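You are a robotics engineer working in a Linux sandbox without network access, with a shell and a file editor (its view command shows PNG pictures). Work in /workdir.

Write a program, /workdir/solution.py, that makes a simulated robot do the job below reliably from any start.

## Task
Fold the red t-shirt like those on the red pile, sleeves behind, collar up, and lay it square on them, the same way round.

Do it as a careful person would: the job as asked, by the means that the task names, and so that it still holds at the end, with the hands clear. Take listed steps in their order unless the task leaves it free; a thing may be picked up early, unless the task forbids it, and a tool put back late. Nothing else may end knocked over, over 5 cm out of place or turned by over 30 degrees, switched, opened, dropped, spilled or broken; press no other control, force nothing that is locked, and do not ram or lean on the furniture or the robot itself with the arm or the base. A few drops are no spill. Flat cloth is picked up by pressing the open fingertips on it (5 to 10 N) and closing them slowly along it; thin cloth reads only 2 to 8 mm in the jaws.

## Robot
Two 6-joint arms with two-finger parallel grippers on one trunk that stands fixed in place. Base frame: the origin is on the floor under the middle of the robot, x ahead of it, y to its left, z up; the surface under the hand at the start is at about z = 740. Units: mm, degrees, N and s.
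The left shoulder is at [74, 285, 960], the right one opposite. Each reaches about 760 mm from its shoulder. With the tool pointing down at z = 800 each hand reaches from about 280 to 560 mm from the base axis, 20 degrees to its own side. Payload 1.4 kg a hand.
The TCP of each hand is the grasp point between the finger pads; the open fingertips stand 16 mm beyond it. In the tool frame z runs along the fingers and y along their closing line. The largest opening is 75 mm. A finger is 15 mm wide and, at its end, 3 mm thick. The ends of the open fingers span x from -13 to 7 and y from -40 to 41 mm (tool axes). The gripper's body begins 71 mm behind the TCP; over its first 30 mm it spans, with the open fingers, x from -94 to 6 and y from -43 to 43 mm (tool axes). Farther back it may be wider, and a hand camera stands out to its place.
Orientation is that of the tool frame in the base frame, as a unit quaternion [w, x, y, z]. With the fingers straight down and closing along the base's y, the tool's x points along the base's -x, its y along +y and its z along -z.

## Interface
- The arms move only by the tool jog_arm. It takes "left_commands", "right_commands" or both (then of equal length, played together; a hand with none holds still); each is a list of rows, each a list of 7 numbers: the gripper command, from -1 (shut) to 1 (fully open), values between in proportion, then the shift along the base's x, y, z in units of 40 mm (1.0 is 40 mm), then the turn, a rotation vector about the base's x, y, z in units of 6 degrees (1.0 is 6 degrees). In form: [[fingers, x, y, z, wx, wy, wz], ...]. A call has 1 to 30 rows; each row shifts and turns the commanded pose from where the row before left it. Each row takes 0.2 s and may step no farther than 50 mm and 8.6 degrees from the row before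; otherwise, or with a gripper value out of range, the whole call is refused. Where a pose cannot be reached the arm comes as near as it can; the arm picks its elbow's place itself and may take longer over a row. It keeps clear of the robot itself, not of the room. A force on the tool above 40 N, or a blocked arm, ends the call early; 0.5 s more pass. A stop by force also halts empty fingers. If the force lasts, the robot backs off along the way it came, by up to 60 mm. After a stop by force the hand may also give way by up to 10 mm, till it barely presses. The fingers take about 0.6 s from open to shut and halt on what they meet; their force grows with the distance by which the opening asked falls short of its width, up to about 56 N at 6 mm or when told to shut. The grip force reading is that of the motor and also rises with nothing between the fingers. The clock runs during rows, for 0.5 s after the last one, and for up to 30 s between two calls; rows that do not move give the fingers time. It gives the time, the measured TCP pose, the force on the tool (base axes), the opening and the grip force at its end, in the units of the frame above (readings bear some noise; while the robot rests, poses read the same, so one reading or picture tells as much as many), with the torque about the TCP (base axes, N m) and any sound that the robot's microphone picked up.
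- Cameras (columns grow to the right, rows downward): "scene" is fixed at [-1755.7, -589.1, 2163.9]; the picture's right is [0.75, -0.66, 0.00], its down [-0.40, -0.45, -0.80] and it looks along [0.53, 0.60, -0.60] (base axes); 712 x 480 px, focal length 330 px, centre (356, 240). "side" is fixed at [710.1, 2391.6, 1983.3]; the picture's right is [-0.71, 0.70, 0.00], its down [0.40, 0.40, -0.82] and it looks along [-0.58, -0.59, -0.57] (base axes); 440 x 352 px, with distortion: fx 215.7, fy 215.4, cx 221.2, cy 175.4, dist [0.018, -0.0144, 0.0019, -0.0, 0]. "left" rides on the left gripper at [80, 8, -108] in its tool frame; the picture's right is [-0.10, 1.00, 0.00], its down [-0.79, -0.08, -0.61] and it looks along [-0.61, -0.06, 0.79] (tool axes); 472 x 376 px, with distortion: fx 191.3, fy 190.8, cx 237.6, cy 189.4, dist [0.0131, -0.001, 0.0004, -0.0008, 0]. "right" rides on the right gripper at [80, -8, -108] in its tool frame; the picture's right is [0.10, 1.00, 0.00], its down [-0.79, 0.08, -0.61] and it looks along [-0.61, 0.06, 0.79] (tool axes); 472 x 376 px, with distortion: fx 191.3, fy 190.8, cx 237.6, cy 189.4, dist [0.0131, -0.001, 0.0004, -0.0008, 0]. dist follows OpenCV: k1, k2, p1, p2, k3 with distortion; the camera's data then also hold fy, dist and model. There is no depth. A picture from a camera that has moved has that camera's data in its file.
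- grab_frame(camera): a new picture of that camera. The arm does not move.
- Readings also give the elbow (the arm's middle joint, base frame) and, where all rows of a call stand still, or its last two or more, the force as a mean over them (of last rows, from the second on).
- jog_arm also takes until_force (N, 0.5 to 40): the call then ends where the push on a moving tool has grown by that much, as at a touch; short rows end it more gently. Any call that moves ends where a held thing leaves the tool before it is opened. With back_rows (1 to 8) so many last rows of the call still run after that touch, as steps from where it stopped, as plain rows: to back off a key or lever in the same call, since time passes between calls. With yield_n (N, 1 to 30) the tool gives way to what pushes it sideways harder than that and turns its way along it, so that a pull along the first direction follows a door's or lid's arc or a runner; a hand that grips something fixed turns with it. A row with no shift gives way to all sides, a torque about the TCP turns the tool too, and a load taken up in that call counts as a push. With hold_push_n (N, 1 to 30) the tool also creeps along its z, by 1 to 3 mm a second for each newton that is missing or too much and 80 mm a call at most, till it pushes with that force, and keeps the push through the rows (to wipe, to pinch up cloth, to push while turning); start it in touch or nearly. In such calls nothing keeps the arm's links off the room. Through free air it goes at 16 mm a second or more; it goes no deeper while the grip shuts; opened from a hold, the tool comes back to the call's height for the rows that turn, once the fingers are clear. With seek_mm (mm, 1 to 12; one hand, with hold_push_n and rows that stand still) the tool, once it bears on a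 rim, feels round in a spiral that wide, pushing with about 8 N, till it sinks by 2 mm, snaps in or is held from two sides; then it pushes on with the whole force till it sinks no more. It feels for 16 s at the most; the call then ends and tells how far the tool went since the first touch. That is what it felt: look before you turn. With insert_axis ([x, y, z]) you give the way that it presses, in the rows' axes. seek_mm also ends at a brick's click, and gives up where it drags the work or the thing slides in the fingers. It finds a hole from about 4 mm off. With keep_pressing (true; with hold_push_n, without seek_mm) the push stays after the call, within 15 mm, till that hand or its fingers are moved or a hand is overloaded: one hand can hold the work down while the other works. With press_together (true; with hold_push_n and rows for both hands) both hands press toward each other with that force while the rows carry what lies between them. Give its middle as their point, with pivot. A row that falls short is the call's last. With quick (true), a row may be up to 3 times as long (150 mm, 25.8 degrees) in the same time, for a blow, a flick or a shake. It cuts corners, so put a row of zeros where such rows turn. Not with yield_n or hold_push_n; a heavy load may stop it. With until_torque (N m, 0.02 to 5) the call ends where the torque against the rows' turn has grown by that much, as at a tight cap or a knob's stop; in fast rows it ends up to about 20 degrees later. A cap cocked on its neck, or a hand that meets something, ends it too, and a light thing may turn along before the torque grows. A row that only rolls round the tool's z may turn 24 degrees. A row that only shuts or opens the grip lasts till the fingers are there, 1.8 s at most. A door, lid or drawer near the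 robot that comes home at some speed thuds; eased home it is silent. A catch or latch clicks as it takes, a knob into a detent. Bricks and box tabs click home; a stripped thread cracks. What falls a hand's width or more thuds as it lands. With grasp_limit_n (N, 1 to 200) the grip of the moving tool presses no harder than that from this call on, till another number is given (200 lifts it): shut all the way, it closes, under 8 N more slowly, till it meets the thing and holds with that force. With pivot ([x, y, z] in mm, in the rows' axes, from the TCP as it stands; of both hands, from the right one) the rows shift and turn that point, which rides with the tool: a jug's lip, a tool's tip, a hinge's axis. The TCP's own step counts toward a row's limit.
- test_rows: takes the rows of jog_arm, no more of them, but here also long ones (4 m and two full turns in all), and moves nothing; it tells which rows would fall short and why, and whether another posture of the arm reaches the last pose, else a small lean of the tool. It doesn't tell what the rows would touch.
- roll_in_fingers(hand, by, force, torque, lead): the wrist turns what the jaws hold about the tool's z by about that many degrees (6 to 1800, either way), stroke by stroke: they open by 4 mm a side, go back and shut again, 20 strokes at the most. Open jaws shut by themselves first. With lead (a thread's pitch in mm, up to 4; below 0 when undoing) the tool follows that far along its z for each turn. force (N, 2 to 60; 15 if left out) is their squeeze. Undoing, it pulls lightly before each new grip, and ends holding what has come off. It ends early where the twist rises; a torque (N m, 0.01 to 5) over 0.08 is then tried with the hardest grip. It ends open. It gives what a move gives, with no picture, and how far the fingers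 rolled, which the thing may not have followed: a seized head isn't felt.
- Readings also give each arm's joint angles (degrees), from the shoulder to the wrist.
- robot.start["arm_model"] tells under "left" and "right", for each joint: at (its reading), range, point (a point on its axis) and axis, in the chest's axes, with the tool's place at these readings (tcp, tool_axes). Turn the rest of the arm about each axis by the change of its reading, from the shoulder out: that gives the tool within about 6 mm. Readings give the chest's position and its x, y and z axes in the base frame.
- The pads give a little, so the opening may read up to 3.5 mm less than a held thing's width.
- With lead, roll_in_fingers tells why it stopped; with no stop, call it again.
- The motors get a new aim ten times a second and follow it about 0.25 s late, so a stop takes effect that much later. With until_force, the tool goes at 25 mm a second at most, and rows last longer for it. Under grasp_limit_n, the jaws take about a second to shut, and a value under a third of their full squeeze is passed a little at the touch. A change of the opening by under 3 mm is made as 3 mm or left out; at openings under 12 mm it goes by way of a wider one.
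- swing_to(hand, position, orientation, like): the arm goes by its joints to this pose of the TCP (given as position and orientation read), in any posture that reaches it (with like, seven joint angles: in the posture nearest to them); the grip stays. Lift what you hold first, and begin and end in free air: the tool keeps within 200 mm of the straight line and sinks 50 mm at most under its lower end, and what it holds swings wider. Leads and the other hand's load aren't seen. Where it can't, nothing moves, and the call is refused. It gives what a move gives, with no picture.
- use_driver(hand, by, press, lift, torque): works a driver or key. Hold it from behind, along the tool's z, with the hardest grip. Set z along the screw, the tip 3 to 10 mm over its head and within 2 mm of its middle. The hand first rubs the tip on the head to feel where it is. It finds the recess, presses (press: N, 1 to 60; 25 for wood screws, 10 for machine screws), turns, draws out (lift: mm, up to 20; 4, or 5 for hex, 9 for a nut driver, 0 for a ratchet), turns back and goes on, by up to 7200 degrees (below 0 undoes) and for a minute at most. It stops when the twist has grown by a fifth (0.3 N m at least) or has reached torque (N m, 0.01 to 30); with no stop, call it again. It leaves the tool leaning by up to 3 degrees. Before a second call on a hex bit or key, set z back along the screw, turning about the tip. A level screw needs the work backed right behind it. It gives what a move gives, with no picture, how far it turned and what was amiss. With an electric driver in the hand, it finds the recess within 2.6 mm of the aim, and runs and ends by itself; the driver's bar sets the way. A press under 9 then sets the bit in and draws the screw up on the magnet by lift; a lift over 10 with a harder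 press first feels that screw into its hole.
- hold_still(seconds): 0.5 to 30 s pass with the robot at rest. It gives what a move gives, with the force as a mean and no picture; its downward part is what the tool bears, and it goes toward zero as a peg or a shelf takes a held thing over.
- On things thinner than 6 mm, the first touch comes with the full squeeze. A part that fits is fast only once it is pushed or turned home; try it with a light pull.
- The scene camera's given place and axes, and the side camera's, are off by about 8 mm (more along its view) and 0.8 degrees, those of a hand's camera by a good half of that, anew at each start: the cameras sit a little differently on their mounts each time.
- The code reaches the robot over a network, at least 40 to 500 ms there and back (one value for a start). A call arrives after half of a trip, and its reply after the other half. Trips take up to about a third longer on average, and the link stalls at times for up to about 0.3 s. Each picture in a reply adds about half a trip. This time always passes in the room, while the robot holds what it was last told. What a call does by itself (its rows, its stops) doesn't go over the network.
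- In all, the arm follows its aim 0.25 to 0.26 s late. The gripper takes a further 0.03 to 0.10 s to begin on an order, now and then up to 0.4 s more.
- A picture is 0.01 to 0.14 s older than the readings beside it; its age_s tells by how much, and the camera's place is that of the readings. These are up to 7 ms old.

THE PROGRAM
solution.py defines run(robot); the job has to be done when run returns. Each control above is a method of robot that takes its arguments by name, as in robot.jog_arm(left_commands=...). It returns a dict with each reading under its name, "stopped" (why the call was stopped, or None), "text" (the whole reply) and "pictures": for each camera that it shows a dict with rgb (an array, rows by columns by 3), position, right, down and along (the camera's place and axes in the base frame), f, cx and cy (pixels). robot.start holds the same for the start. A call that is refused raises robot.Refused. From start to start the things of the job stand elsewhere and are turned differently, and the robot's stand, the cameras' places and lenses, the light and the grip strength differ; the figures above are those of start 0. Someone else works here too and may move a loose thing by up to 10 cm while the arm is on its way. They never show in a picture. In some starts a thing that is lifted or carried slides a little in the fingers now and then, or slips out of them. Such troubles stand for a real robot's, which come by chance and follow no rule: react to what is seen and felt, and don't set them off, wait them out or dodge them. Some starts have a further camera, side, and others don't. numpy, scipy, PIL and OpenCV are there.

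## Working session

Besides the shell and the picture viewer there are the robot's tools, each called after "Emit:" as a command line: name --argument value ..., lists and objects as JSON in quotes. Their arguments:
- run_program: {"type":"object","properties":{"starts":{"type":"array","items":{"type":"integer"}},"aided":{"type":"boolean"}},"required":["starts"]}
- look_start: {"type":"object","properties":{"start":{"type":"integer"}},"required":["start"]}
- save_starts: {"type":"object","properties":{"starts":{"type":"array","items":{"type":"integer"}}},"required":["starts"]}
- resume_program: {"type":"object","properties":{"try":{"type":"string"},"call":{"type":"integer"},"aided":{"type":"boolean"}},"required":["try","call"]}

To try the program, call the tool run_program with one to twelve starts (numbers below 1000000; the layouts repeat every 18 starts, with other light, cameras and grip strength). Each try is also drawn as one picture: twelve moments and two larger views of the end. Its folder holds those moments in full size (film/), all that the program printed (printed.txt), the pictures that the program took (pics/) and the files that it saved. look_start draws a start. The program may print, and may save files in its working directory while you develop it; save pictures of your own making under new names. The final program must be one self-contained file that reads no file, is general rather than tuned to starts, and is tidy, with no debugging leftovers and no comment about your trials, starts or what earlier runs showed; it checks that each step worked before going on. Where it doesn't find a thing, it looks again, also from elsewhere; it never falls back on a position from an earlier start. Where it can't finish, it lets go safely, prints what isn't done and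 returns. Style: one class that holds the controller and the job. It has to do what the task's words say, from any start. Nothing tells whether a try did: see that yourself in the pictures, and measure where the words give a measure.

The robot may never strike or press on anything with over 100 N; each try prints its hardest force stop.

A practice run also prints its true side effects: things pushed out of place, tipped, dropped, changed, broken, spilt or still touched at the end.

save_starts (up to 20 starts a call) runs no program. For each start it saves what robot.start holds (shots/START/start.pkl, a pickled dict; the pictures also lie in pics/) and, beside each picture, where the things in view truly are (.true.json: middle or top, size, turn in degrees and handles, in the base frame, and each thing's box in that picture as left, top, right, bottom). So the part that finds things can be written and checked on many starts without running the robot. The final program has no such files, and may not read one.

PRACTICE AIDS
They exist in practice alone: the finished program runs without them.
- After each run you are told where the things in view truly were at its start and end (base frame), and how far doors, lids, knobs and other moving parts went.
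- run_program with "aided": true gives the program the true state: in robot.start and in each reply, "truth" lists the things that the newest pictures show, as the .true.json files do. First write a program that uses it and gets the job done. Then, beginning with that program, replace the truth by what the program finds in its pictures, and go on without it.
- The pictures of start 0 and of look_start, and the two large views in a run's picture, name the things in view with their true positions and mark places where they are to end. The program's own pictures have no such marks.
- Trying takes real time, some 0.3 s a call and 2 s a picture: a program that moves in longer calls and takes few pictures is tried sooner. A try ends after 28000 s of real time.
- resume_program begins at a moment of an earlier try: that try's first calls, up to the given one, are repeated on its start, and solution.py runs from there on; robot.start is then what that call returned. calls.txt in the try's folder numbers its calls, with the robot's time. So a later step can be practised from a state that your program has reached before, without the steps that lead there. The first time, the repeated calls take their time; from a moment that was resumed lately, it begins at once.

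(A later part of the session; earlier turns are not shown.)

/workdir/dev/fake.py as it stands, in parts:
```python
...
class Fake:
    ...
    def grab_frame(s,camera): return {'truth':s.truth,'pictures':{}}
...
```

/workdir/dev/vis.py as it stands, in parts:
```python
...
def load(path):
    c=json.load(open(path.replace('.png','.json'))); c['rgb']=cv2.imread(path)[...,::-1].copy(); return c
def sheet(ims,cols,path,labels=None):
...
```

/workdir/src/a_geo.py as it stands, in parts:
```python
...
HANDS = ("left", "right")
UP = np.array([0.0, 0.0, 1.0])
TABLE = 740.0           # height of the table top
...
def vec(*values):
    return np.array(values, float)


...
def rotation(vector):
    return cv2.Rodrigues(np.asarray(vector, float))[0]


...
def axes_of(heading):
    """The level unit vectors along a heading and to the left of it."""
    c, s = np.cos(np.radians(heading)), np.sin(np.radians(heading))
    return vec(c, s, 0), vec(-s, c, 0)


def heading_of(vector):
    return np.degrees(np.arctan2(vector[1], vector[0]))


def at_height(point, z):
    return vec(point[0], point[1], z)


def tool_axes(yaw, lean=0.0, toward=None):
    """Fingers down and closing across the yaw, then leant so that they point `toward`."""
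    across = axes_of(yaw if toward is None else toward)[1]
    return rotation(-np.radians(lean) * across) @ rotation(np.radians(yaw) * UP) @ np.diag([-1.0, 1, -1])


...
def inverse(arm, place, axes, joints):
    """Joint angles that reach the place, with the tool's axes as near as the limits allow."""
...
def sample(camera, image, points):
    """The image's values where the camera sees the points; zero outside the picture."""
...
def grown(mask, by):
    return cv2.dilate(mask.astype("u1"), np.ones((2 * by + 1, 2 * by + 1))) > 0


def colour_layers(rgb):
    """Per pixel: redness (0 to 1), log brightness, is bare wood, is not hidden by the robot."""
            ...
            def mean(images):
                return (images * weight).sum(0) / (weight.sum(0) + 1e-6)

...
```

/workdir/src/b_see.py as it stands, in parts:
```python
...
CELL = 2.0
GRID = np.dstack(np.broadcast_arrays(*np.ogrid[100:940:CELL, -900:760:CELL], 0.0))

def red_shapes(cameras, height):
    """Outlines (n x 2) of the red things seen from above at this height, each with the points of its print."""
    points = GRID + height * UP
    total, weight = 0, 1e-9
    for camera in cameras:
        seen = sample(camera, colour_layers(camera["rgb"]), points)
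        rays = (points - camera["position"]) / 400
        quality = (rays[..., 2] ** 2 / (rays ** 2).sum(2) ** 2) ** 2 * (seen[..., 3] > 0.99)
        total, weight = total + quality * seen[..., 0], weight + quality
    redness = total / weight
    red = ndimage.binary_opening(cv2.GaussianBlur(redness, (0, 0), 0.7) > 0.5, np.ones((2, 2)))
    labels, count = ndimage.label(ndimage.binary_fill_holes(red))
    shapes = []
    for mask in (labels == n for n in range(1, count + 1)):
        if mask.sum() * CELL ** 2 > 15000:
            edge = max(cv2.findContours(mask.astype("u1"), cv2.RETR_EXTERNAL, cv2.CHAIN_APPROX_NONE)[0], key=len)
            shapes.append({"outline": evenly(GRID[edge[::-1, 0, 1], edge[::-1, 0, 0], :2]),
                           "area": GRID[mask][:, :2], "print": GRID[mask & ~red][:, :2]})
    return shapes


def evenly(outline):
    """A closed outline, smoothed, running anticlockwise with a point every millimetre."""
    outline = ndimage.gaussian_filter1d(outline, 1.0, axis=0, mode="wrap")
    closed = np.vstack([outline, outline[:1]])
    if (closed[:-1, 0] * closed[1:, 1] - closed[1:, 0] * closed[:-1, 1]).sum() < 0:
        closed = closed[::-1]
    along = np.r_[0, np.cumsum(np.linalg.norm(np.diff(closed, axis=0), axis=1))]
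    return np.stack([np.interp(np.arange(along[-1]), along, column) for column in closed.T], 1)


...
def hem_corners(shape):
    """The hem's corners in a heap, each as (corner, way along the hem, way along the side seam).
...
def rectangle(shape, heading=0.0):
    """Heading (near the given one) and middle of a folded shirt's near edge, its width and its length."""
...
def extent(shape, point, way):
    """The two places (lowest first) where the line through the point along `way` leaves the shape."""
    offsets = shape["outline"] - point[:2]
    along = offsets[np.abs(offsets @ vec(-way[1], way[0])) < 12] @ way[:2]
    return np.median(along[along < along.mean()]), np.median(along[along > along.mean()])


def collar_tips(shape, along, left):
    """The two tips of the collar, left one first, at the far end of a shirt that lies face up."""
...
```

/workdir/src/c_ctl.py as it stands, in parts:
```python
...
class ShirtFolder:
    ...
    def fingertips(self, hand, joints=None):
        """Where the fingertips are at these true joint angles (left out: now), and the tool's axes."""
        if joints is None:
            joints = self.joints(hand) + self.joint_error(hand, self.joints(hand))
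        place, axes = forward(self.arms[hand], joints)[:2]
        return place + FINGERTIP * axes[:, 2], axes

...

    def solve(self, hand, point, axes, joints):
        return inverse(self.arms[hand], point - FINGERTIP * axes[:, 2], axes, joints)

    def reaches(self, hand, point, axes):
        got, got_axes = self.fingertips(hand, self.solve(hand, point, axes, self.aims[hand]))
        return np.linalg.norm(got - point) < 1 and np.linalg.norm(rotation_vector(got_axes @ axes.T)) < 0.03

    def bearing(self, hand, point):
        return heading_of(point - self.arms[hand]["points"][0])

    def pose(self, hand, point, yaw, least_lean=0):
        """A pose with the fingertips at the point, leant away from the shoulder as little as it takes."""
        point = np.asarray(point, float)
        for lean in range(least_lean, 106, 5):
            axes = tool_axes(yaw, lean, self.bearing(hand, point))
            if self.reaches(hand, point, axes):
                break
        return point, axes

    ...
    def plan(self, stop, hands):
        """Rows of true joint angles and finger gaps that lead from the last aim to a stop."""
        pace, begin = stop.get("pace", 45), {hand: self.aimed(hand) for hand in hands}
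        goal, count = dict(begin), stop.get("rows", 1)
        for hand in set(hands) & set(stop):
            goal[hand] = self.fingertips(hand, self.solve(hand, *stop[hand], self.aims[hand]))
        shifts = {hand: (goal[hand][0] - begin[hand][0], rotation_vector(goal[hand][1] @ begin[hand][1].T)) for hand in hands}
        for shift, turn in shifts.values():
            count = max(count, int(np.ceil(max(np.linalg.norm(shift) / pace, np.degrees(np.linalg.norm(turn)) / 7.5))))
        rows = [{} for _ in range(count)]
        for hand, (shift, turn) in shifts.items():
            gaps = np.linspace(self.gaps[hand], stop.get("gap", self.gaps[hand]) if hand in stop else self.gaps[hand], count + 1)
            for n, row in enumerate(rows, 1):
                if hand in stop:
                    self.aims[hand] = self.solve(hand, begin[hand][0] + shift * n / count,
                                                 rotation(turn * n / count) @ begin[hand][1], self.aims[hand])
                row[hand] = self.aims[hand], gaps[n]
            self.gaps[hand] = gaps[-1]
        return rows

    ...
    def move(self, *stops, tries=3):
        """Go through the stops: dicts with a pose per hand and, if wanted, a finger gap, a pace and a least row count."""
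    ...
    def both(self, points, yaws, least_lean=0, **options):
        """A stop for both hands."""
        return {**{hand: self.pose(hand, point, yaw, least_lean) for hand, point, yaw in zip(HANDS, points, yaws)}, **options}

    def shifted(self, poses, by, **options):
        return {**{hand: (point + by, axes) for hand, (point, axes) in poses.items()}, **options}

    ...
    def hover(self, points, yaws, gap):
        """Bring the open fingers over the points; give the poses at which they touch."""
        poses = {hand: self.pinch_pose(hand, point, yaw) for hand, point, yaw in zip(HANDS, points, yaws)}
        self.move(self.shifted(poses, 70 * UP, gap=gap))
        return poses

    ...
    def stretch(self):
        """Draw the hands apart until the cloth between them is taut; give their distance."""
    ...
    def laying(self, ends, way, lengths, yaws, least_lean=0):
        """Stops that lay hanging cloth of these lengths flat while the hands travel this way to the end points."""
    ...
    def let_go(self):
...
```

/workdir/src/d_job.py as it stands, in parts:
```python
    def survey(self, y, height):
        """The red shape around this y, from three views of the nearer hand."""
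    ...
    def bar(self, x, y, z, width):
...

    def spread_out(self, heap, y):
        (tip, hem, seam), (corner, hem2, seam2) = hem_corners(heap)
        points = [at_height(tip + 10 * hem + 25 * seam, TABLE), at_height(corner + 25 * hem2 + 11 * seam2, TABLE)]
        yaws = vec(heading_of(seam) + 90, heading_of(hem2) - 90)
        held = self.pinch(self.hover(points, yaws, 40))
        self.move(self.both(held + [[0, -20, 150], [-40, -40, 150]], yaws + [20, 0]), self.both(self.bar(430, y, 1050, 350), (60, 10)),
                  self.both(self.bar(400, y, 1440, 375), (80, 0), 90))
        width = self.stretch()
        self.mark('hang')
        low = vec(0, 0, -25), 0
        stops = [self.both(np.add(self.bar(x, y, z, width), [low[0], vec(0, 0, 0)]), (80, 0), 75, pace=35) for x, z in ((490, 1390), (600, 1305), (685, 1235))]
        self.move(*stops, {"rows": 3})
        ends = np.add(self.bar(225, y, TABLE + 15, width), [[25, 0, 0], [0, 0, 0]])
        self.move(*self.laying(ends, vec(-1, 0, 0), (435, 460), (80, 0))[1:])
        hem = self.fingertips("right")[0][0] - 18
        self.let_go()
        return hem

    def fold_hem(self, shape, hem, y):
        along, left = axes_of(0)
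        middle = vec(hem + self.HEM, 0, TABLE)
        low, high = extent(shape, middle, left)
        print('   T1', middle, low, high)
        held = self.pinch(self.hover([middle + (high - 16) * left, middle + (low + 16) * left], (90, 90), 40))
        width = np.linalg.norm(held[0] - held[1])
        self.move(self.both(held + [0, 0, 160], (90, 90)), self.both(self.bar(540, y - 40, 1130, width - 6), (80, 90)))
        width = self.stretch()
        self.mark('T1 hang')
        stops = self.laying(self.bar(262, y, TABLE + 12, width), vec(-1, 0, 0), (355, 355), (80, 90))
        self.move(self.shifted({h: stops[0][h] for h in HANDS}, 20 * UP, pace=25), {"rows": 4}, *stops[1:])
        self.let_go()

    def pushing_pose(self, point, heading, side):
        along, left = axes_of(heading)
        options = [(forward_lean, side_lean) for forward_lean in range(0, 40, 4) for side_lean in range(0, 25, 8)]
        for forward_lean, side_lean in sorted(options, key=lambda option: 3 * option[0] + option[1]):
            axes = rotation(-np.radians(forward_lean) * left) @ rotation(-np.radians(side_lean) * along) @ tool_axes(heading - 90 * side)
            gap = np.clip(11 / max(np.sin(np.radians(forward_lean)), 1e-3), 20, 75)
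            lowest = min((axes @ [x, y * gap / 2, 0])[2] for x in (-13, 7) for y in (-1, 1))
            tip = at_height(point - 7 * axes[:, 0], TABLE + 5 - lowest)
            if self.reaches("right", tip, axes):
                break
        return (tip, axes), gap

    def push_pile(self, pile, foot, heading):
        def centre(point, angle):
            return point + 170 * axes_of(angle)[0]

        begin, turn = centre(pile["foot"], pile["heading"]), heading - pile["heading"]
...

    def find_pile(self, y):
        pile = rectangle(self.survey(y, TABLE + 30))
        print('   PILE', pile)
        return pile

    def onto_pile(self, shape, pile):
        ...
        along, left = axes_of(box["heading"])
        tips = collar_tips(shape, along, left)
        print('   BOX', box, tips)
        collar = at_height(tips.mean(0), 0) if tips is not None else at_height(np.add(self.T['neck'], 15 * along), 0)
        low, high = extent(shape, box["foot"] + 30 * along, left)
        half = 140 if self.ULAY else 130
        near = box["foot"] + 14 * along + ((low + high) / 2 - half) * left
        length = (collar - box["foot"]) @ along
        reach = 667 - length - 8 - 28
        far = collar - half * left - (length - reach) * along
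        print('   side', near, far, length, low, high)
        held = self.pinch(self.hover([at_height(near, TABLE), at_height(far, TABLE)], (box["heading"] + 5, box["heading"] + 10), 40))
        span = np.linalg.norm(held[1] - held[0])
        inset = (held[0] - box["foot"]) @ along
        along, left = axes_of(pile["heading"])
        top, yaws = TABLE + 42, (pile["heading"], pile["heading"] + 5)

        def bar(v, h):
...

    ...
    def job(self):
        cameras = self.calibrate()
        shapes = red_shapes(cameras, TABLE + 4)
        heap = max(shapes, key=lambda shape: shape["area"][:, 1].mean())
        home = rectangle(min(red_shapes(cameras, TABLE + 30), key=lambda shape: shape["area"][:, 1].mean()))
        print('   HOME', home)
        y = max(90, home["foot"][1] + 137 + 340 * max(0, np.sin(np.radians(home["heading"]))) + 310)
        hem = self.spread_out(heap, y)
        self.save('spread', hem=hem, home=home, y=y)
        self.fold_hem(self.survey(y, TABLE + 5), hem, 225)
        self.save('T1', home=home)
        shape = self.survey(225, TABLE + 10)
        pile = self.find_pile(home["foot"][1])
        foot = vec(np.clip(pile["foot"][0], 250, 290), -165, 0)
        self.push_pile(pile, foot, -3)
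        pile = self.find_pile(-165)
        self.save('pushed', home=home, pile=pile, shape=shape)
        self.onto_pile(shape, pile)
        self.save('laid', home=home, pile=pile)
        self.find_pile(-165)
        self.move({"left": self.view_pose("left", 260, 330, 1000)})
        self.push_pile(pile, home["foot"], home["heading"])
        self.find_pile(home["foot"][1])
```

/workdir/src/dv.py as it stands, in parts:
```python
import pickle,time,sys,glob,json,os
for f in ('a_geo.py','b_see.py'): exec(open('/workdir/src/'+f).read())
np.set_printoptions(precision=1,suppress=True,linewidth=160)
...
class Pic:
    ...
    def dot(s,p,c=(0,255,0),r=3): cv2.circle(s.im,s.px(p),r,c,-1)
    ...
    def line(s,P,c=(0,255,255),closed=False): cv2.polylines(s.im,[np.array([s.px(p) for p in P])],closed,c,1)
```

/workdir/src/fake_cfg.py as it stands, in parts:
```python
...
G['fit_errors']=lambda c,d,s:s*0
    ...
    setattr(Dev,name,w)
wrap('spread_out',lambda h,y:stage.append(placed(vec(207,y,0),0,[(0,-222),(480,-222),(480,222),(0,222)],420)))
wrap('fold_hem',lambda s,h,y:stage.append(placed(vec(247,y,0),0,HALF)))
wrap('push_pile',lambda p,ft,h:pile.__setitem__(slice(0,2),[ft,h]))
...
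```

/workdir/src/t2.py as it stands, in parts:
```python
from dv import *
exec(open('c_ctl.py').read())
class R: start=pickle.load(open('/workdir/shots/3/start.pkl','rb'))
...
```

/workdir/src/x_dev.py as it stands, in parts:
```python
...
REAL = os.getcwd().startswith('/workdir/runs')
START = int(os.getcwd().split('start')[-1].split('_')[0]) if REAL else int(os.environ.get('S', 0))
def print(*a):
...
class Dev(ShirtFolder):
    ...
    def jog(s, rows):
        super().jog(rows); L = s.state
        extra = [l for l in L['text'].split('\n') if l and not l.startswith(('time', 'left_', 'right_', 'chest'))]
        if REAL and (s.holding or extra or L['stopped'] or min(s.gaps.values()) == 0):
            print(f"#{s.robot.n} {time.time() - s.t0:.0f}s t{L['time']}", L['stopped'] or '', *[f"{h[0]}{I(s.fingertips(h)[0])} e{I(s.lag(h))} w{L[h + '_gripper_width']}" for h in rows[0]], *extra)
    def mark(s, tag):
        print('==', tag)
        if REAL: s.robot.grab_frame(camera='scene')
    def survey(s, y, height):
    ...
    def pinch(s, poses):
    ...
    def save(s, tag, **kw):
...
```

```bash
cd /workdir; for r in 016_start3 017_start3 017_start10 018_start8; do echo == $r; grep -v "^#" runs/$r/log.txt | cut -c1-260 | head -24; done; ls dev v
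```

```text
== 016_start3
go rt 2 t 1.5  l [ 278  280 1063] e[-2 -0 -3] F[ 0 -1 -1] w7.7 g0.1 r [ 278 -120 1064] e[-2  0 -2] F[3 1 2] w7.9 g0.0
go rt 1 t 3.9  l [ 215  280 1019] e[ 0 -0 -1] F[4 2 3] w7.7 g0.0 r [ 216 -122 1022] e[ 1 -2  2] F[2 2 3] w7.9 g0.1
go rt 1 t 6.2  l [ 280  280 1062] e[-0  0 -2] F[-3 -0 -3] w7.7 g0.1 r [ 277 -121 1065] e[-3 -1 -0] F[-3 -2 -4] w7.9 g0.0
go rt 1 t 8.8  l [ 401  277 1108] e[ 1 -3 -2] F[3 0 4] w7.7 g0.1 r [ 401 -118 1110] e[1 2 0] F[-5 -4 -7] w7.9 g0.1
go rt 1 t 11.3  l [ 283  283 1064] e[ 3  3 -1] F[ 2 -0  4] w7.7 g0.0 r [ 281 -122 1065] e[ 1 -2  0] F[4 2 3] w7.9 g0.1
go rt 3 t 14.7  l [ 280  134 1067] e[-0  4  2] F[-1 -0  0] w7.7 g0.0 r [ 277 -404 1065] e[-3 -4  0] F[-2  2 -2] w7.9 g0.0
go rt 2 t 17.6  l [303 252 899] e[ 3  2 -1] F[ 1 -1  2] w7.7 g0.1 r [ 299 -302  903] e[-1 -2  3] F[ 1 -0  2] w7.9 g0.0
go rt 3 t 21.1  l [401 380 950] e[1 0 0] F[-4 -1 -2] w7.7 g0.2 r [ 400 -202  951] e[-0 -2  1] F[-3 -1 -2] w7.9 g0.0
go rt 2 t 23.9  l [403 382 861] e[3 1 1] F[-0  0  2] w7.7 g0.1 r [ 402 -201  864] e[ 2 -1  4] F[-4 -2 -0] w7.9 g0.1
go rt 2 t 26.4  l [521 380 900] e[ 1  1 -0] F[-7 -1 -1] w7.7 g0.0 r [ 516 -198  902] e[-4  2  2] F[-6 -2 -1] w7.9 g0.0
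go rt 4 t 30.8  l [ 400  331 1018] e[ 0  1 -2] F[ 5 -1  1] w7.7 g0.1 r [ 402 -150 1016] e[ 2  0 -4] F[ 1  0 -1] w7.9 g0.0
go rt 3 t 35.0  l [402 202 982] e[1 2 2] F[3 1 2] w7.7 g0.1 r [ 399 -199  978] e[-1  1 -2] F[3 1 1] w7.9 g0.1
go rt 4 t 39.2  l [518 202 881] e[-2  2  1] F[-2  1 -0] w7.7 g0.1 r [ 517 -200  884] e[-3  1  4] F[6 2 0] w7.9 g0.1
go rt 2 t 42.3  l [300 172 862] e[0 2 2] F[ 4 -2 -1] w7.7 g0.0 r [ 299 -132  858] e[-1 -2 -2] F[ 4  2 -1] w7.9 g0.1
go rt 2 t 45.5  l [ 282  278 1058] e[ 2 -2 -7] F[-2 -0 -3] w7.7 g0.0 r [ 279 -119 1065] e[-1  1 -0] F[-2 -3 -4] w7.9 g0.2
== 017_start3
   pile [([464.0, -454.0, 769.0], 2.0, 0), ([470.0, -449.0, 749.0], -1.0, 0)]
go rt 2 t 2.4  r [ 349 -398  949] e[-1  2 -1] F[-2  1 -1] w75.0 g0.0
go rt 4 t 5.4  r [ 467 -454  792] e[ 3 -0 15] F[-2  1  6] w75.0 g0.0
go rt 6 t 7.6  r [ 472 -417  792] e[ 10 -23  15] F[ 1 -5  7] w75.0 g0.1
go rt 2 t 8.8  r [ 458 -400  888] e[-4 -6 -6] F[-3  2 -2] w75.0 g0.3
   pile [([465.0, -431.0, 769.0], -1.0, 0), ([470.0, -438.0, 749.0], -3.0, 0)]
== 017_start10
   pile [([486.0, -451.0, 769.0], 19.0, 0), ([486.0, -448.0, 749.0], 16.0, 0)]
go rt 3 t 2.7  r [ 348 -398  950] e[-2  2  0] F[-4  2 -2] w75.0 g0.1
   lean 75 0 24
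shove rt 9 t 9.8  r [ 516 -532  763] e[   9  -19 -107] F[10 -7 -1] w75.0 g0.1
shove rt 5 t 12.3  r [ 507 -512  866] e[ 0  1 -4] F[-5  2 -1] w75.0 g0.0
   pile [([466.0, -366.0, 769.0], 17.0, 0), ([466.0, -375.0, 749.0], 16.0, 0)]
   lean 75 0 0
shove rt 13 t 19.5  r [ 420 -211  762] e[ -24   83 -108] F[2 1 0] w75.0 g0.1
shove rt 8 t 23.4  r [ 444 -292  867] e[-1  2 -3] F[-3 -1 -1] w75.0 g0.0
   pile [([489.0, -449.0, 769.0], 15.0, 0), ([489.0, -450.0, 749.0], 15.0, 0)]
== 018_start8
above rt 3 t 130.2  l [289  32 831] e[-1  2  4] F[-2  1  1] w40.0 g0.1 r [524  32 830] e[-1  3  2] F[ 1  1 -0] w39.2 g0.1
   truth [[[353 -261 746] [497 -267 742] [374 269 762] [438 271 741]] [396 384 753] 0.53 779 [[280 -260 751] [548 -265 742] [545 372 754] [270 359 750]]]
pinch rt 36 t 135.3  l [293  24 758] e[ 3 -6 15] F[0 1 5] w2.2 g54.4 r [530  37 762] e[ 5  9 18] F[1 2 4] w2.2 g57.3
go rt 58 t 141.1  l [ 578  308 1154] e[-2 -2 -6] F[-5 -1 -4] w2.2 g54.5 r [ 581   71 1147] e[  1   1 -13] F[-2 -0 -3] w2.2 g56.7
spread rt 6 t 141.9  l [ 578  310 1154] e[-2 -2 -7] F[-1 -1 -1] w2.2 g54.8 r [ 580   71 1148] e[ -0   3 -13] F[3 1 0] w2.2 g57.0
spread rt 6 t 142.8  l [ 579  312 1156] e[-1 -4 -4] F[-1 -0 -1] w2.2 g54.3 r [ 579   69 1148] e[ -1   4 -12] F[ 2  2 -0] w2.2 g57.1
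spread rt 7 t 143.7  l [ 579  314 1155] e[-1 -5 -5] F[-1  0 -1] w2.2 g54.6 r [ 578   66 1148] e[ -2   5 -12] F[3 2 1] w2.2 g56.9
spread rt 7 t 144.5  l [ 579  316 1156] e[-1 -6 -4] F[ 1 -1  2] w2.2 g54.8 r [ 578   63 1148] e[ -2   6 -12] F[5 2 1] w2.2 g57.2
go rt 13 t 146.2  l [ 623  312 1155] e[-2 -4 -5] F[-2  0 -1] w2.2 g54.6 r [ 621   67 1154] e[-4  3 -6] F[-2 -0 -2] w2.2 g57.1
   truth [[[641 349 820] [591 146 853] [631 76 844] [647 332 824]] [705 157 744] 0.15 1154 [[702 23 847] [733 323 832] [621 362 831] [515 91 796]]]
go rt 51 t 152.2  l [253 314 777] e[ 8 -3  5] F[-1 -0  0] w2.2 g54.9 r [250  71 781] e[5 7 9] F[ 2  0 -0] w2.2 g57.0
release rt 25 t 154.8  l [233 314 870] e[-1 -1 -0] F[-1 -1 -0] w24.1 g0.2 r [242  52 869] e[-1  0 -1] F[-0 -0 -2] w24.1 g0.0
go rt 6 t 158.1  l [ 300  331 1077] e[-0  1  2] F[-1 -0 -0] w46.1 g0.1 r [ 299   50 1078] e[-1  1  3] F[-2 -2 -2] w46.1 g0.1
   truth [[[516 363 745] [474 145 744] [538 81 741] [538 332 741]] [658 190 769] 0.4 796 [[255 65 760] [578 2 754] [560 392 756] [246 326 756]]]
   pile []
dev:
ba.py
ba2.py
cal0.py
ctl.py
e.py
e13.py
exp1.py
fake.py
kin.py
last.py
lib.py
looks.py
model.py
ov.py
push.py
quiet.py
show.py
tv.py
vis.py

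v:
a.png
b.png
hands.png
scenes0.png
scenes1.png
```

```bash
cd /workdir/src; python3 - <<'E'
import re
p='c_ctl.py'; s=open(p).read()
s=s.replace('''    def solve(self, hand, point, axes, joints):
        return inverse(''','''    def solve(self, hand, point, axes, joints=None):
        if joints is None:
            joints = np.radians([-self.bearing(hand, point), 20, 90, 50, 90, 0])
        return inverse(''')
s=s.replace("self.fingertips(hand, self.solve(hand, point, axes, self.aims[hand]))\n        return np","self.fingertips(hand, self.solve(hand, point, axes))\n        return np")
s=s.replace("self.solve(hand, *stop[hand], self.aims[hand]))","self.solve(hand, *stop[hand]))")
s=s.replace("range(least_lean, 106, 5)","range(least_lean, 126, 5)")
open(p,'w').write(s)
p='b_see.py'; s=open(p).read()
old=s[s.index("    red = ndimage.binary_opening(cv2.Gauss"):s.index("def evenly")]
new='''    red = ndimage.binary_opening(cv2.GaussianBlur(redness, (0, 0), 0.7) > 0.5, np.ones((2, 2)))
    labels, count = ndimage.label(ndimage.binary_fill_holes(ndimage.binary_closing(red, np.ones((7, 7)))))
    shapes = []
    for mask in (labels == n for n in range(1, count + 1)):
        if mask.sum() * CELL ** 2 > 15000:
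            edge = max(cv2.findContours(mask.astype("u1"), cv2.RETR_EXTERNAL, cv2.CHAIN_APPROX_NONE)[0], key=len)
            pale = ndimage.binary_erosion(mask, iterations=3) & ~red
            patches = ndimage.label(grown(pale, 5))[0] * pale
            largest = pale & (patches == np.bincount(patches[pale], minlength=1).argmax())
            shapes.append({"outline": evenly(GRID[edge[::-1, 0, 1], edge[::-1, 0, 0], :2]),
                           "area": GRID[mask][:, :2], "print": GRID[largest][:, :2]})
    return shapes


'''
s=s.replace(old,new); open(p,'w').write(s)
E
cat > t4.py <<'E'
from dv import *
ims=[]
for f,y in (('view040',90),('view060',200),('view067',-500),('view077',-200)):
    cams,z,o,T=pickle.load(open(f'/workdir/runs/019_start0/{f}.pkl','rb'))
    s=min(red_shapes(cams,z),key=lambda s:abs(s['area'][:,1].mean()-y))
    p=Pic(cams,z,(150,800),(y-350,y+350),1.2); p.line(s['outline'][::3],closed=True)
    for q in s['print'][::3]: p.dot(q,(0,255,0),0)
    print(f,len(s['print']),np.percentile(s['print'],[1,99],axis=0).T,rectangle(s))
    t=collar_tips(s,*axes_of(rectangle(s)['heading'])); print(t)
    if t is not None: [p.dot(q) for q in t]
    ims.append(p.im)
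sheet(ims,2,'/workdir/v/a.png',['a','b','c','d'])
for k in (3,10,8,0):
    cams,z,o,T=pickle.load(open(f'/workdir/runs/019_start{k}/view000.pkl','rb'))
    heap=max(red_shapes(cams,744),key=lambda s:s['area'][:,1].mean())
    (tip,hem,seam),(c,h2,s2)=hem_corners(heap)
    print(k,tip,heading_of(hem),heading_of(seam),c,heading_of(h2),heading_of(s2))
E
python3 t4.py
```

```text
view040 1411 [[536.  624. ]
 [ 26.  129.8]] {'heading': np.float64(-2.7620270935754476), 'foot': array([226.1,  79.8,   0. ]), 'width': np.float64(430.4500978468591), 'length': np.float64(441.5230181333344)}
None
view060 1342 [[270. 404.]
 [ 94. 180.]] {'heading': np.float64(0.6063554267167817), 'foot': array([258.2, 188. ,   0. ]), 'width': np.float64(326.99524770098424), 'length': np.float64(368.17591684336423)}
[[609.8 165.7]
 [560.6  26.3]]
view067 2647 [[ 354.  504.]
 [-612. -508.]] {'heading': np.float64(0.5699845884581194), 'foot': array([ 303.1, -558.8,    0. ]), 'width': np.float64(271.7401559320567), 'length': np.float64(357.93215865959854)}
[[ 655.7 -481.3]
 [ 661.7 -618.4]]
view077 2841 [[ 442.   604. ]
 [-251.2 -106. ]] {'heading': np.float64(-31.20905650377109), 'foot': array([ 404.7, -134.1,    0. ]), 'width': np.float64(306.5613582403884), 'length': np.float64(346.03664381283244)}
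[[ 737.7 -242.5]
 [ 671.2 -361.9]]
3 [372.8 402.9] -163.57572854504295 -73.57572854504296 [523.2  72.1] 122.43212094824442 -146.3188744786364
10 [467.8 415.4] -173.684145395507 -83.68414539550696 [570.1  64.2] 115.89777162856033 -153.94146972826675
8 [377.4 400.7] -160.00931297795333 -70.00931297795334 [545.4  80.9] 126.98279992443689 -142.38352555086354
0 [405.4 271.3] -169.16518141170616 -79.16518141170614 [528.1 -67.8] 120.25378610900923 -152.6112137754857
```

View /workdir/v/a.png

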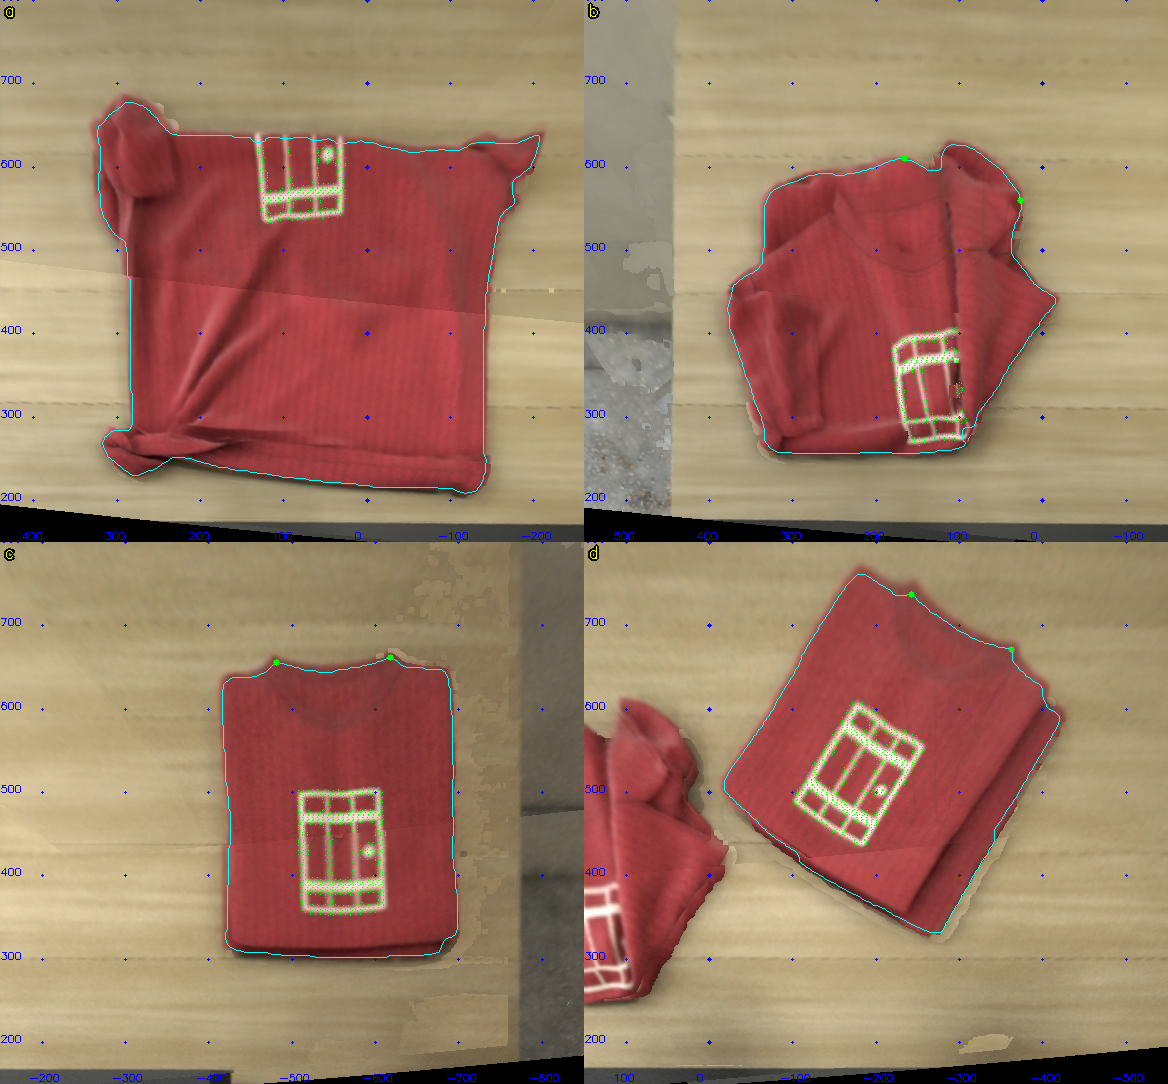

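```bash
cd /workdir/src; python3 - <<'E'
p='b_see.py'; s=open(p).read()
old=s[s.index("def red_shapes"):s.index("    shapes = []\n")]
new='''def red_map(cameras, height):
    """Which cells of the grid look red at this height; near and steep views count the most."""
    points = GRID + height * UP
    total, weight = 0, 1e-9
    for camera in cameras:
        seen = sample(camera, colour_layers(camera["rgb"]), points)
        rays = (points - camera["position"]) / 400
        quality = (rays[..., 2] ** 2 / (rays ** 2).sum(2) ** 2) ** 2 * (seen[..., 3] > 0.99)
        total, weight = total + quality * seen[..., 0], weight + quality
    return ndimage.binary_opening(cv2.GaussianBlur(total / weight, (0, 0), 0.7) > 0.5, np.ones((2, 2)))


def red_shapes(cameras, height):
    """The red things that reach from the table to this height, each with its outline, its area and its print."""
    def filled(cells):
        return ndimage.binary_fill_holes(ndimage.binary_closing(cells, np.ones((7, 7))))

    red = red_map(cameras, height)
    labels, count = ndimage.label(filled(red) & filled(red_map(cameras, TABLE + 4)))
'''
s=s.replace(old,new); open(p,'w').write(s)

p='d_job.py'; s=open(p).read()
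old=s[s.index("        self.mark('hang')"):s.index("    def find_pile")]
new='''        self.mark('hang')
        stops = [self.both(self.bar(x, y, z, width), (80, 0), 100, pace=30) for x, z in ((520, 1430), (620, 1405), (670, 1350), (700, 1290))]
        self.move(*stops, {"rows": 2})
        self.move(*self.laying(self.bar(222, y, TABLE + 15, width), vec(-1, 0, 0), (490, 490), (80, 0))[1:])
        self.let_go()

    def fold_hem(self, shape, y):
        along, left = axes_of(rectangle(shape)["heading"])
        middle = at_height(shape["print"].mean(0), TABLE)
        middle += (np.percentile(shape["print"] @ along[:2], 3) - middle @ along - self.D) * along
        low, high = extent(shape, middle, left)
        print('   T1', middle, low, high, rectangle(shape))
        held = self.pinch(self.hover([middle + (high - 16) * left, middle + (low + 16) * left], (90, 90), 40))
        width = np.linalg.norm(held[0] - held[1])
        self.move(self.both(held + [0, 0, 160], (90, 90)), self.both(self.bar(540, y - 40, 1150, width - 6), (80, 90)))
        width = self.stretch()
        self.mark('T1 hang')
        stops = self.laying(self.bar(262, y, TABLE + 12, width), vec(-1, 0, 0), (360, 360), (80, 90))
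        self.move(self.shifted({h: stops[0][h] for h in HANDS}, 20 * UP, pace=25), {"rows": 4}, *stops[1:])
        self.let_go()

    def pushing_poses(self, contacts, side):
        """Poses with both fingertips low against the pile's side at these (point, heading), and the fingers' gap."""
        options = [(ahead, aside) for ahead in range(0, 50, 4) for aside in range(0, 31, 6)]
        for ahead, aside in sorted(options, key=lambda option: option[0] + 1.5 * option[1]):
            gap, poses = np.clip(8 / np.sin(np.radians(ahead + 0.1)), 14, 64), []
            for point, heading in contacts:
                along, left = axes_of(heading)
                axes = rotation(-np.radians(aside) * along) @ rotation(-np.radians(ahead) * left) @ tool_axes(heading - 90 * side)
                lowest = min((axes @ [x, y * (gap / 2 + 3), 0])[2] for x in (-13, 7) for y in (-1, 1))
                poses.append((at_height(point - 7 * axes[:, 0], TABLE - lowest), axes))
            if all(self.reaches("right", *pose, 0.03 if side > 0 else 0.2) for pose in (poses[0], poses[-1])):
                print('   lean', ahead, aside, gap)
                return poses, gap
        raise RuntimeError("the right hand cannot reach the side of the pile")

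    def push(self, pile, travel, turn):
        begin = pile["foot"] + 184 * axes_of(pile["heading"])[0]
        along, left = axes_of(pile["heading"] + turn / 2)
        side = np.sign(travel @ left)
        offset = np.clip(-(travel @ along) / abs(travel @ left) * 140 + 125 ** 2 * np.radians(turn) / (travel @ left), -100, 100)
        print('   push', begin, travel, turn, offset)

        def contact(share, clear):
            heading = pile["heading"] + share * turn
            along, left = axes_of(heading)
            return begin + share * travel + offset * along - side * clear * left, heading

        poses, gap = self.pushing_poses([contact(0, 175)] + [contact(share, 132) for share in (0, 0.25, 0.5, 0.75, 1)] + [contact(1, 160)], side)
        stops = [{"right": pose, "pace": 20} for pose in poses]
        self.move({"right": (poses[0][0] + 110 * UP, poses[0][1]), "gap": gap}, *stops[:-1], {"rows": 1})
        self.mark('pushed')
        self.move(stops[-1], {"right": (poses[-1][0] + 110 * UP, poses[-1][1])})

    def move_pile(self, pile, foot, heading, top):
        for _ in range(6):
            along, left = axes_of(pile["heading"])
            travel = foot + 184 * axes_of(heading)[0] - pile["foot"] - 184 * along
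            sideways = abs(travel @ left)
            if sideways < 20:
                break
            share = 1 / np.ceil(sideways / 220)
            travel = travel @ left * left + np.clip(travel @ along, -0.5 * sideways, 0.5 * sideways) * along
            self.push(pile, share * travel, np.clip(share * (heading - pile["heading"]), -sideways / 8, sideways / 8))
            pile = self.find_pile(pile["foot"][1] + share * travel[1], top)
        return pile

'''
s=s.replace(old,new)
s=s.replace('''    def find_pile(self, y):
        pile = rectangle(self.survey(y, TABLE + 30))''','''    def find_pile(self, y, top=TABLE + 36):
        pile = rectangle(self.survey(y, top))''')
s=s[:s.index("        hem = self.spread_out")]+'''        self.spread_out(heap, y)
        self.save('spread', home=home, y=y)
        self.fold_hem(self.survey(y, TABLE + 5), 225)
        self.save('T1', home=home)
        self.survey(225, TABLE + 10)
        pile = home = self.find_pile(home["foot"][1])
        pile = self.move_pile(pile, vec(np.clip(pile["foot"][0], 250, 290), -175, 0), -3, TABLE + 36)
        shape = self.survey(225, TABLE + 10)
        self.save('pushed', home=home, pile=pile, shape=shape)
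        self.onto_pile(shape, pile)
        self.save('laid', home=home, pile=pile)
        self.find_pile(-165, TABLE + 50)
        self.move_pile(pile, home["foot"], home["heading"], TABLE + 50)
'''
s=s.replace("red_shapes(cameras, TABLE + 30)","red_shapes(cameras, TABLE + 36)")
s=s.replace("reach = 667 - length - 8 - 28","reach = 655 - length - 8 - 28")
open(p,'w').write(s)
p='c_ctl.py'; s=open(p).read()
s=s.replace("def reaches(self, hand, point, axes):","def reaches(self, hand, point, axes, slack=0.03):").replace("axes.T)) < 0.03","axes.T)) < slack")
open(p,'w').write(s)
p='x_dev.py'; s=open(p).read()
s=s.replace("if l and not l.startswith(('time', 'left_', 'right_', 'chest'))","if l and not l.startswith(('time', 'left_', 'right_', 'chest')) and 'joints allow' not in l")
s=s.replace("(s.holding or extra or L['stopped'] or min(s.gaps.values()) == 0)","(s.holding or extra or L['stopped'] or min(s.gaps.values()) == 0 or s.fingertips('right')[0][2] < 770)")
s=s.replace("if REAL: s.robot.grab_frame(camera='scene')","if REAL and tag != 'pushed': s.robot.grab_frame(camera='scene')")
open(p,'w').write(s)
E
cat > y_cfg.py <<'E'
def configure(d):
    d.D = 52
    d.ULAY = START in (3, 10, 0)
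E
sed -i "s/^wrap('push_pile'.*/wrap('push',lambda p,tr,tu:pile.__setitem__(slice(0,2),[p['foot']+tr+184*(axes_of(p['heading'])[0]-axes_of(p['heading']+tu)[0]),p['heading']+tu]))/; s/lambda s,h,y:stage/lambda s,y:stage/; s/(480,-222),(480,222),(0,222)\],420/(520,-222),(520,222),(0,222)],335/; s/r=o(s,h,p,y,l); got=.*/r=o(s,h,p,y,l); got=s.fingertips(h,s.solve(h,*r))[0]/" fake_cfg.py
sh ../mk; for n in 0 9 10; do python3 fake.py $n; done 2>&1 | cut -c1-220
```

```text
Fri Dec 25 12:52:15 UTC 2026
   HOME {'heading': 2.0, 'foot': array([ 313.1, -561.3,    0. ]), 'width': 272.0, 'length': 341.2}
-- spread_out 16
[11: arm 215 body 159 table 121 dq 24] [379 246 826] [500 -55 827]
   pinch at [379 246 740][14 0] [502 -54 741][30 5]
== hang
[30: arm 236 body 23 table 93 dq 12] [239 284 798] [239 -103 798]
[2: arm 236 body 4 table 66 dq 5] [222 284 771] [222 -103 771]
[7: arm 236 body 4 table 66 dq 12] [222 284 871] [222 -103 871]
== saved spread 13
-- fold_hem 47
   T1 [490.  90. 740.] -222.0 222.0 {'heading': 0.0, 'foot': array([207.,  90.,   0.]), 'width': 444.0, 'length': 520.0}
   pinch at [490 296 740][90 0] [490 -116 740][90 0]
== T1 hang
== saved T1 23
   PILE {'heading': 2.0, 'foot': array([ 313.1, -561.3,    0. ]), 'width': 272.0, 'length': 341.2}
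-- push 80
   push [ 497.  -554.9    0. ] [-11.6 185.2   0. ] -2.5 3.3
   lean 32 12 15.1
== pushed
   PILE {'heading': -0.5, 'foot': array([ 301.4, -368.1,    0. ]), 'width': 272.0, 'length': 341.2}
-- push 96
   push [ 485.4 -369.8    0. ] [-11.6 185.2   0. ] -2.5 9.4
   lean 0 0 64.0
== pushed
   PILE {'heading': -3.0, 'foot': array([ 290., -175.,    0.]), 'width': 272.0, 'length': 341.2}
== saved pushed 49
-- onto_pile 118
   BOX {'heading': 0.0, 'foot': array([247., 225.,   0.]), 'width': 444.0, 'length': 349.1} [[596.1 293.7]
 [596.1 156.2]]
   side [261.  85.   0.] [516.9  85.    0. ] 349.1 -222.0 222.0
[12: arm 9 body 54 table 118 dq 22] [261 85 826] [509 84 827]
   pinch at [261 85 740][5 0] [517 85 744][10 30]
[13: arm 10 body 40 table 34 dq 7] [258 89 741] [505 80 742]
[11: arm 13 body 40 table 74 dq 13] [303 61 1180] [553 33 1174]
== side hang
== reverse
[18: arm 22 body 51 table 102 dq 9] [288 -290 810] [557 -311 812]
[7: arm 17 body 47 table 102 dq 8] [283 -275 906] [554 -311 912]
== saved laid 56
[14: arm 47 body 91 table 207 dq 23] [258 330 1016] [554 -311 912]
[8: arm 510 body 166 table 230 dq 24] [258 330 1016] [254 -285 1046]
   PILE {'heading': -3.0, 'foot': array([ 290., -175.,    0.]), 'width': 272.0, 'length': 341.2}
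-- push 149
   push [ 473.7 -184.6    0. ] [  11.6 -185.2    0. ] 2.5 -16.8
   lean 0 0 64.0
== pushed
   PILE {'heading': -0.5, 'foot': array([ 301.4, -368.1,    0. ]), 'width': 272.0, 'length': 341.2}
-- push 165
   push [ 485.4 -369.8    0. ] [  11.6 -185.1    0. ] 2.5 -10.7
   lean 0 0 64.0
== pushed
   PILE {'heading': 2.0, 'foot': array([ 313.1, -561.3,    0. ]), 'width': 272.0, 'length': 341.2}
sim 181 cpu 25
   HOME {'heading': -1.0, 'foot': array([ 379. , -516.8,    0. ]), 'width': 272.0, 'length': 341.2}
-- spread_out 16
[13: arm 228 body 192 table 105 dq 22] [552 321 827] [610 1 827]
   pinch at [554 322 741][4 5] [619 4 744][19 35]
== hang
[30: arm 236 body 23 table 93 dq 12] [239 283 798] [239 -103 798]
[2: arm 236 body 4 table 66 dq 5] [222 283 771] [222 -103 771]
[7: arm 236 body 4 table 66 dq 12] [222 284 871] [222 -103 871]
== saved spread 13
-- fold_hem 47
   T1 [490.  90. 740.] -222.0 222.0 {'heading': 0.0, 'foot': array([207.,  90.,   0.]), 'width': 444.0, 'length': 520.0}
   pinch at [490 296 740][90 0] [490 -116 740][90 0]
== T1 hang
== saved T1 23
   PILE {'heading': -1.0, 'foot': array([ 379. , -516.8,    0. ]), 'width': 272.0, 'length': 341.2}
-- push 80
   push [ 563. -520.    0.] [-44.6 167.7   0. ] -1.0 39.6
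   lean 48 12 14.0
== pushed
   PILE {'heading': -2.0, 'foot': array([ 334.5, -345.9,    0. ]), 'width': 272.0, 'length': 341.2}
-- push 96
   push [ 518.4 -352.3    0. ] [-44.6 167.7   0. ] -1.0 42.3
   lean 8 0 56.8
== pushed
   PILE {'heading': -3.0, 'foot': array([ 290., -175.,    0.]), 'width': 272.0, 'length': 341.2}
== saved pushed 49
-- onto_pile 118
   BOX {'heading': 0.0, 'foot': array([247., 225.,   0.]), 'width': 444.0, 'length': 349.1} [[596.1 293.7]
 [596.1 156.2]]
   side [261.  95.   0.] [516.9  95.    0. ] 349.1 -222.0 222.0
[12: arm 10 body 54 table 116 dq 24] [261 95 826] [509 94 827]
   pinch at [261 95 740][5 0] [517 95 744][10 30]
[13: arm 10 body 40 table 34 dq 7] [258 99 741] [505 90 742]
[11: arm 14 body 40 table 74 dq 13] [303 61 1180] [553 33 1174]
== side hang
[24: arm 31 body 48 table 99 dq 8] [287 -305 809] [556 -327 812]
[7: arm 15 body 43 table 99 dq 9] [281 -288 904] [553 -327 912]
[15: arm 44 body 85 table 202 dq 20] [258 330 1016] [553 -327 912]
[8: arm 510 body 166 table 230 dq 24] [258 330 1016] [254 -295 1046]
[9: arm 26 body 165 table 240 dq 16] [304 -46 948] [564 -63 946]
[2: arm 8 body 111 table 160 dq 8] [303 -63 865] [565 -77 866]
   pinch at [303 -63 779][-3 0] [571 -77 781][2 20]
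[13: arm 10 body 83 table 75 dq 8] [301 -58 780] [561 -79 781]
[15: arm 17 body 86 table 108 dq 13] [289 -245 1055] [559 -270 1058]
== tuck
[15: arm 19 body 90 table 111 dq 6] [304 -52 816] [573 -68 815]
[7: arm 29 body 90 table 111 dq 8] [304 -52 916] [563 -72 913]
== saved laid 64
[9: arm 393 body 166 table 232 dq 21] [258 330 1016] [254 -285 1046]
   PILE {'heading': -3.0, 'foot': array([ 290., -175.,    0.]), 'width': 272.0, 'length': 341.2}
-- push 166
   push [ 473.7 -184.6    0. ] [  44.6 -167.7    0. ] 1.0 -45.5
   lean 0 0 64.0
== pushed
   PILE {'heading': -2.0, 'foot': array([ 334.5, -345.9,    0. ]), 'width': 272.0, 'length': 341.2}
-- push 182
   push [ 518.4 -352.3    0. ] [  44.6 -167.7    0. ] 1.0 -42.9
   lean 0 0 64.0
== pushed
   PILE {'heading': -1.0, 'foot': array([ 379. , -516.8,    0. ]), 'width': 272.0, 'length': 341.2}
sim 198 cpu 26
   HOME {'heading': 19.0, 'foot': array([ 313.9, -510.2,    0. ]), 'width': 272.0, 'length': 341.2}
-- spread_out 15
[14: arm 225 body 178 table 118 dq 21] [437 382 826] [533 71 827]
   pinch at [437 382 740][11 0] [541 74 744][26 30]
== hang
[30: arm 236 body 23 table 93 dq 12] [239 283 798] [239 -103 798]
[2: arm 236 body 4 table 66 dq 5] [222 283 771] [222 -103 771]
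[7: arm 236 body 4 table 66 dq 12] [222 284 871] [222 -103 871]
== saved spread 13
-- fold_hem 47
   T1 [490.  90. 740.] -222.0 222.0 {'heading': 0.0, 'foot': array([207.,  90.,   0.]), 'width': 444.0, 'length': 520.0}
   pinch at [490 296 740][90 0] [490 -116 740][90 0]
== T1 hang
== saved T1 23
   PILE {'heading': 19.0, 'foot': array([ 313.9, -510.2,    0. ]), 'width': 272.0, 'length': 341.2}
-- push 80
   push [ 487.9 -450.4    0. ] [ -7.1 132.9   0. ] -11.0 -48.7
   lean 16 6 28.8
== pushed
   PILE {'heading': 8.0, 'foot': array([ 298.6, -343.1,    0. ]), 'width': 272.0, 'length': 341.2}
-- push 94
   push [ 480.8 -317.5    0. ] [ -7.1 132.9   0. ] -11.0 -21.2
   lean 0 0 64.0
== pushed
   PILE {'heading': -3.0, 'foot': array([ 290., -175.,    0.]), 'width': 272.0, 'length': 341.2}
== saved pushed 47
-- onto_pile 114
   BOX {'heading': 0.0, 'foot': array([247., 225.,   0.]), 'width': 444.0, 'length': 349.1} [[596.1 293.7]
 [596.1 156.2]]
   side [261.  85.   0.] [516.9  85.    0. ] 349.1 -222.0 222.0
[12: arm 9 body 54 table 118 dq 22] [261 85 826] [509 84 827]
   pinch at [261 85 740][5 0] [517 85 744][10 30]
[13: arm 10 body 40 table 34 dq 7] [258 89 741] [505 80 742]
[11: arm 13 body 40 table 74 dq 13] [303 61 1180] [553 33 1174]
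== side hang
== reverse
[18: arm 22 body 51 table 102 dq 9] [288 -290 810] [557 -311 812]
[7: arm 17 body 47 table 102 dq 8] [283 -275 906] [554 -311 912]
== saved laid 54
[14: arm 47 body 91 table 207 dq 23] [258 330 1016] [554 -311 912]
[8: arm 510 body 166 table 230 dq 24] [258 330 1016] [254 -285 1046]
   PILE {'heading': -3.0, 'foot': array([ 290., -175.,    0.]), 'width': 272.0, 'length': 341.2}
-- push 145
   push [ 473.7 -184.6    0. ] [   7.1 -132.9    0. ] 11.0 -23.9
   lean 0 0 64.0
== pushed
   PILE {'heading': 8.0, 'foot': array([ 298.6, -343.1,    0. ]), 'width': 272.0, 'length': 341.2}
-- push 160
   push [ 480.8 -317.5    0. ] [   7.1 -132.9   -0. ] 11.0 2.9
   lean 0 0 64.0
== pushed
   PILE {'heading': 19.0, 'foot': array([ 313.9, -510.2,    0. ]), 'width': 272.0, 'length': 341.2}
sim 176 cpu 23
```

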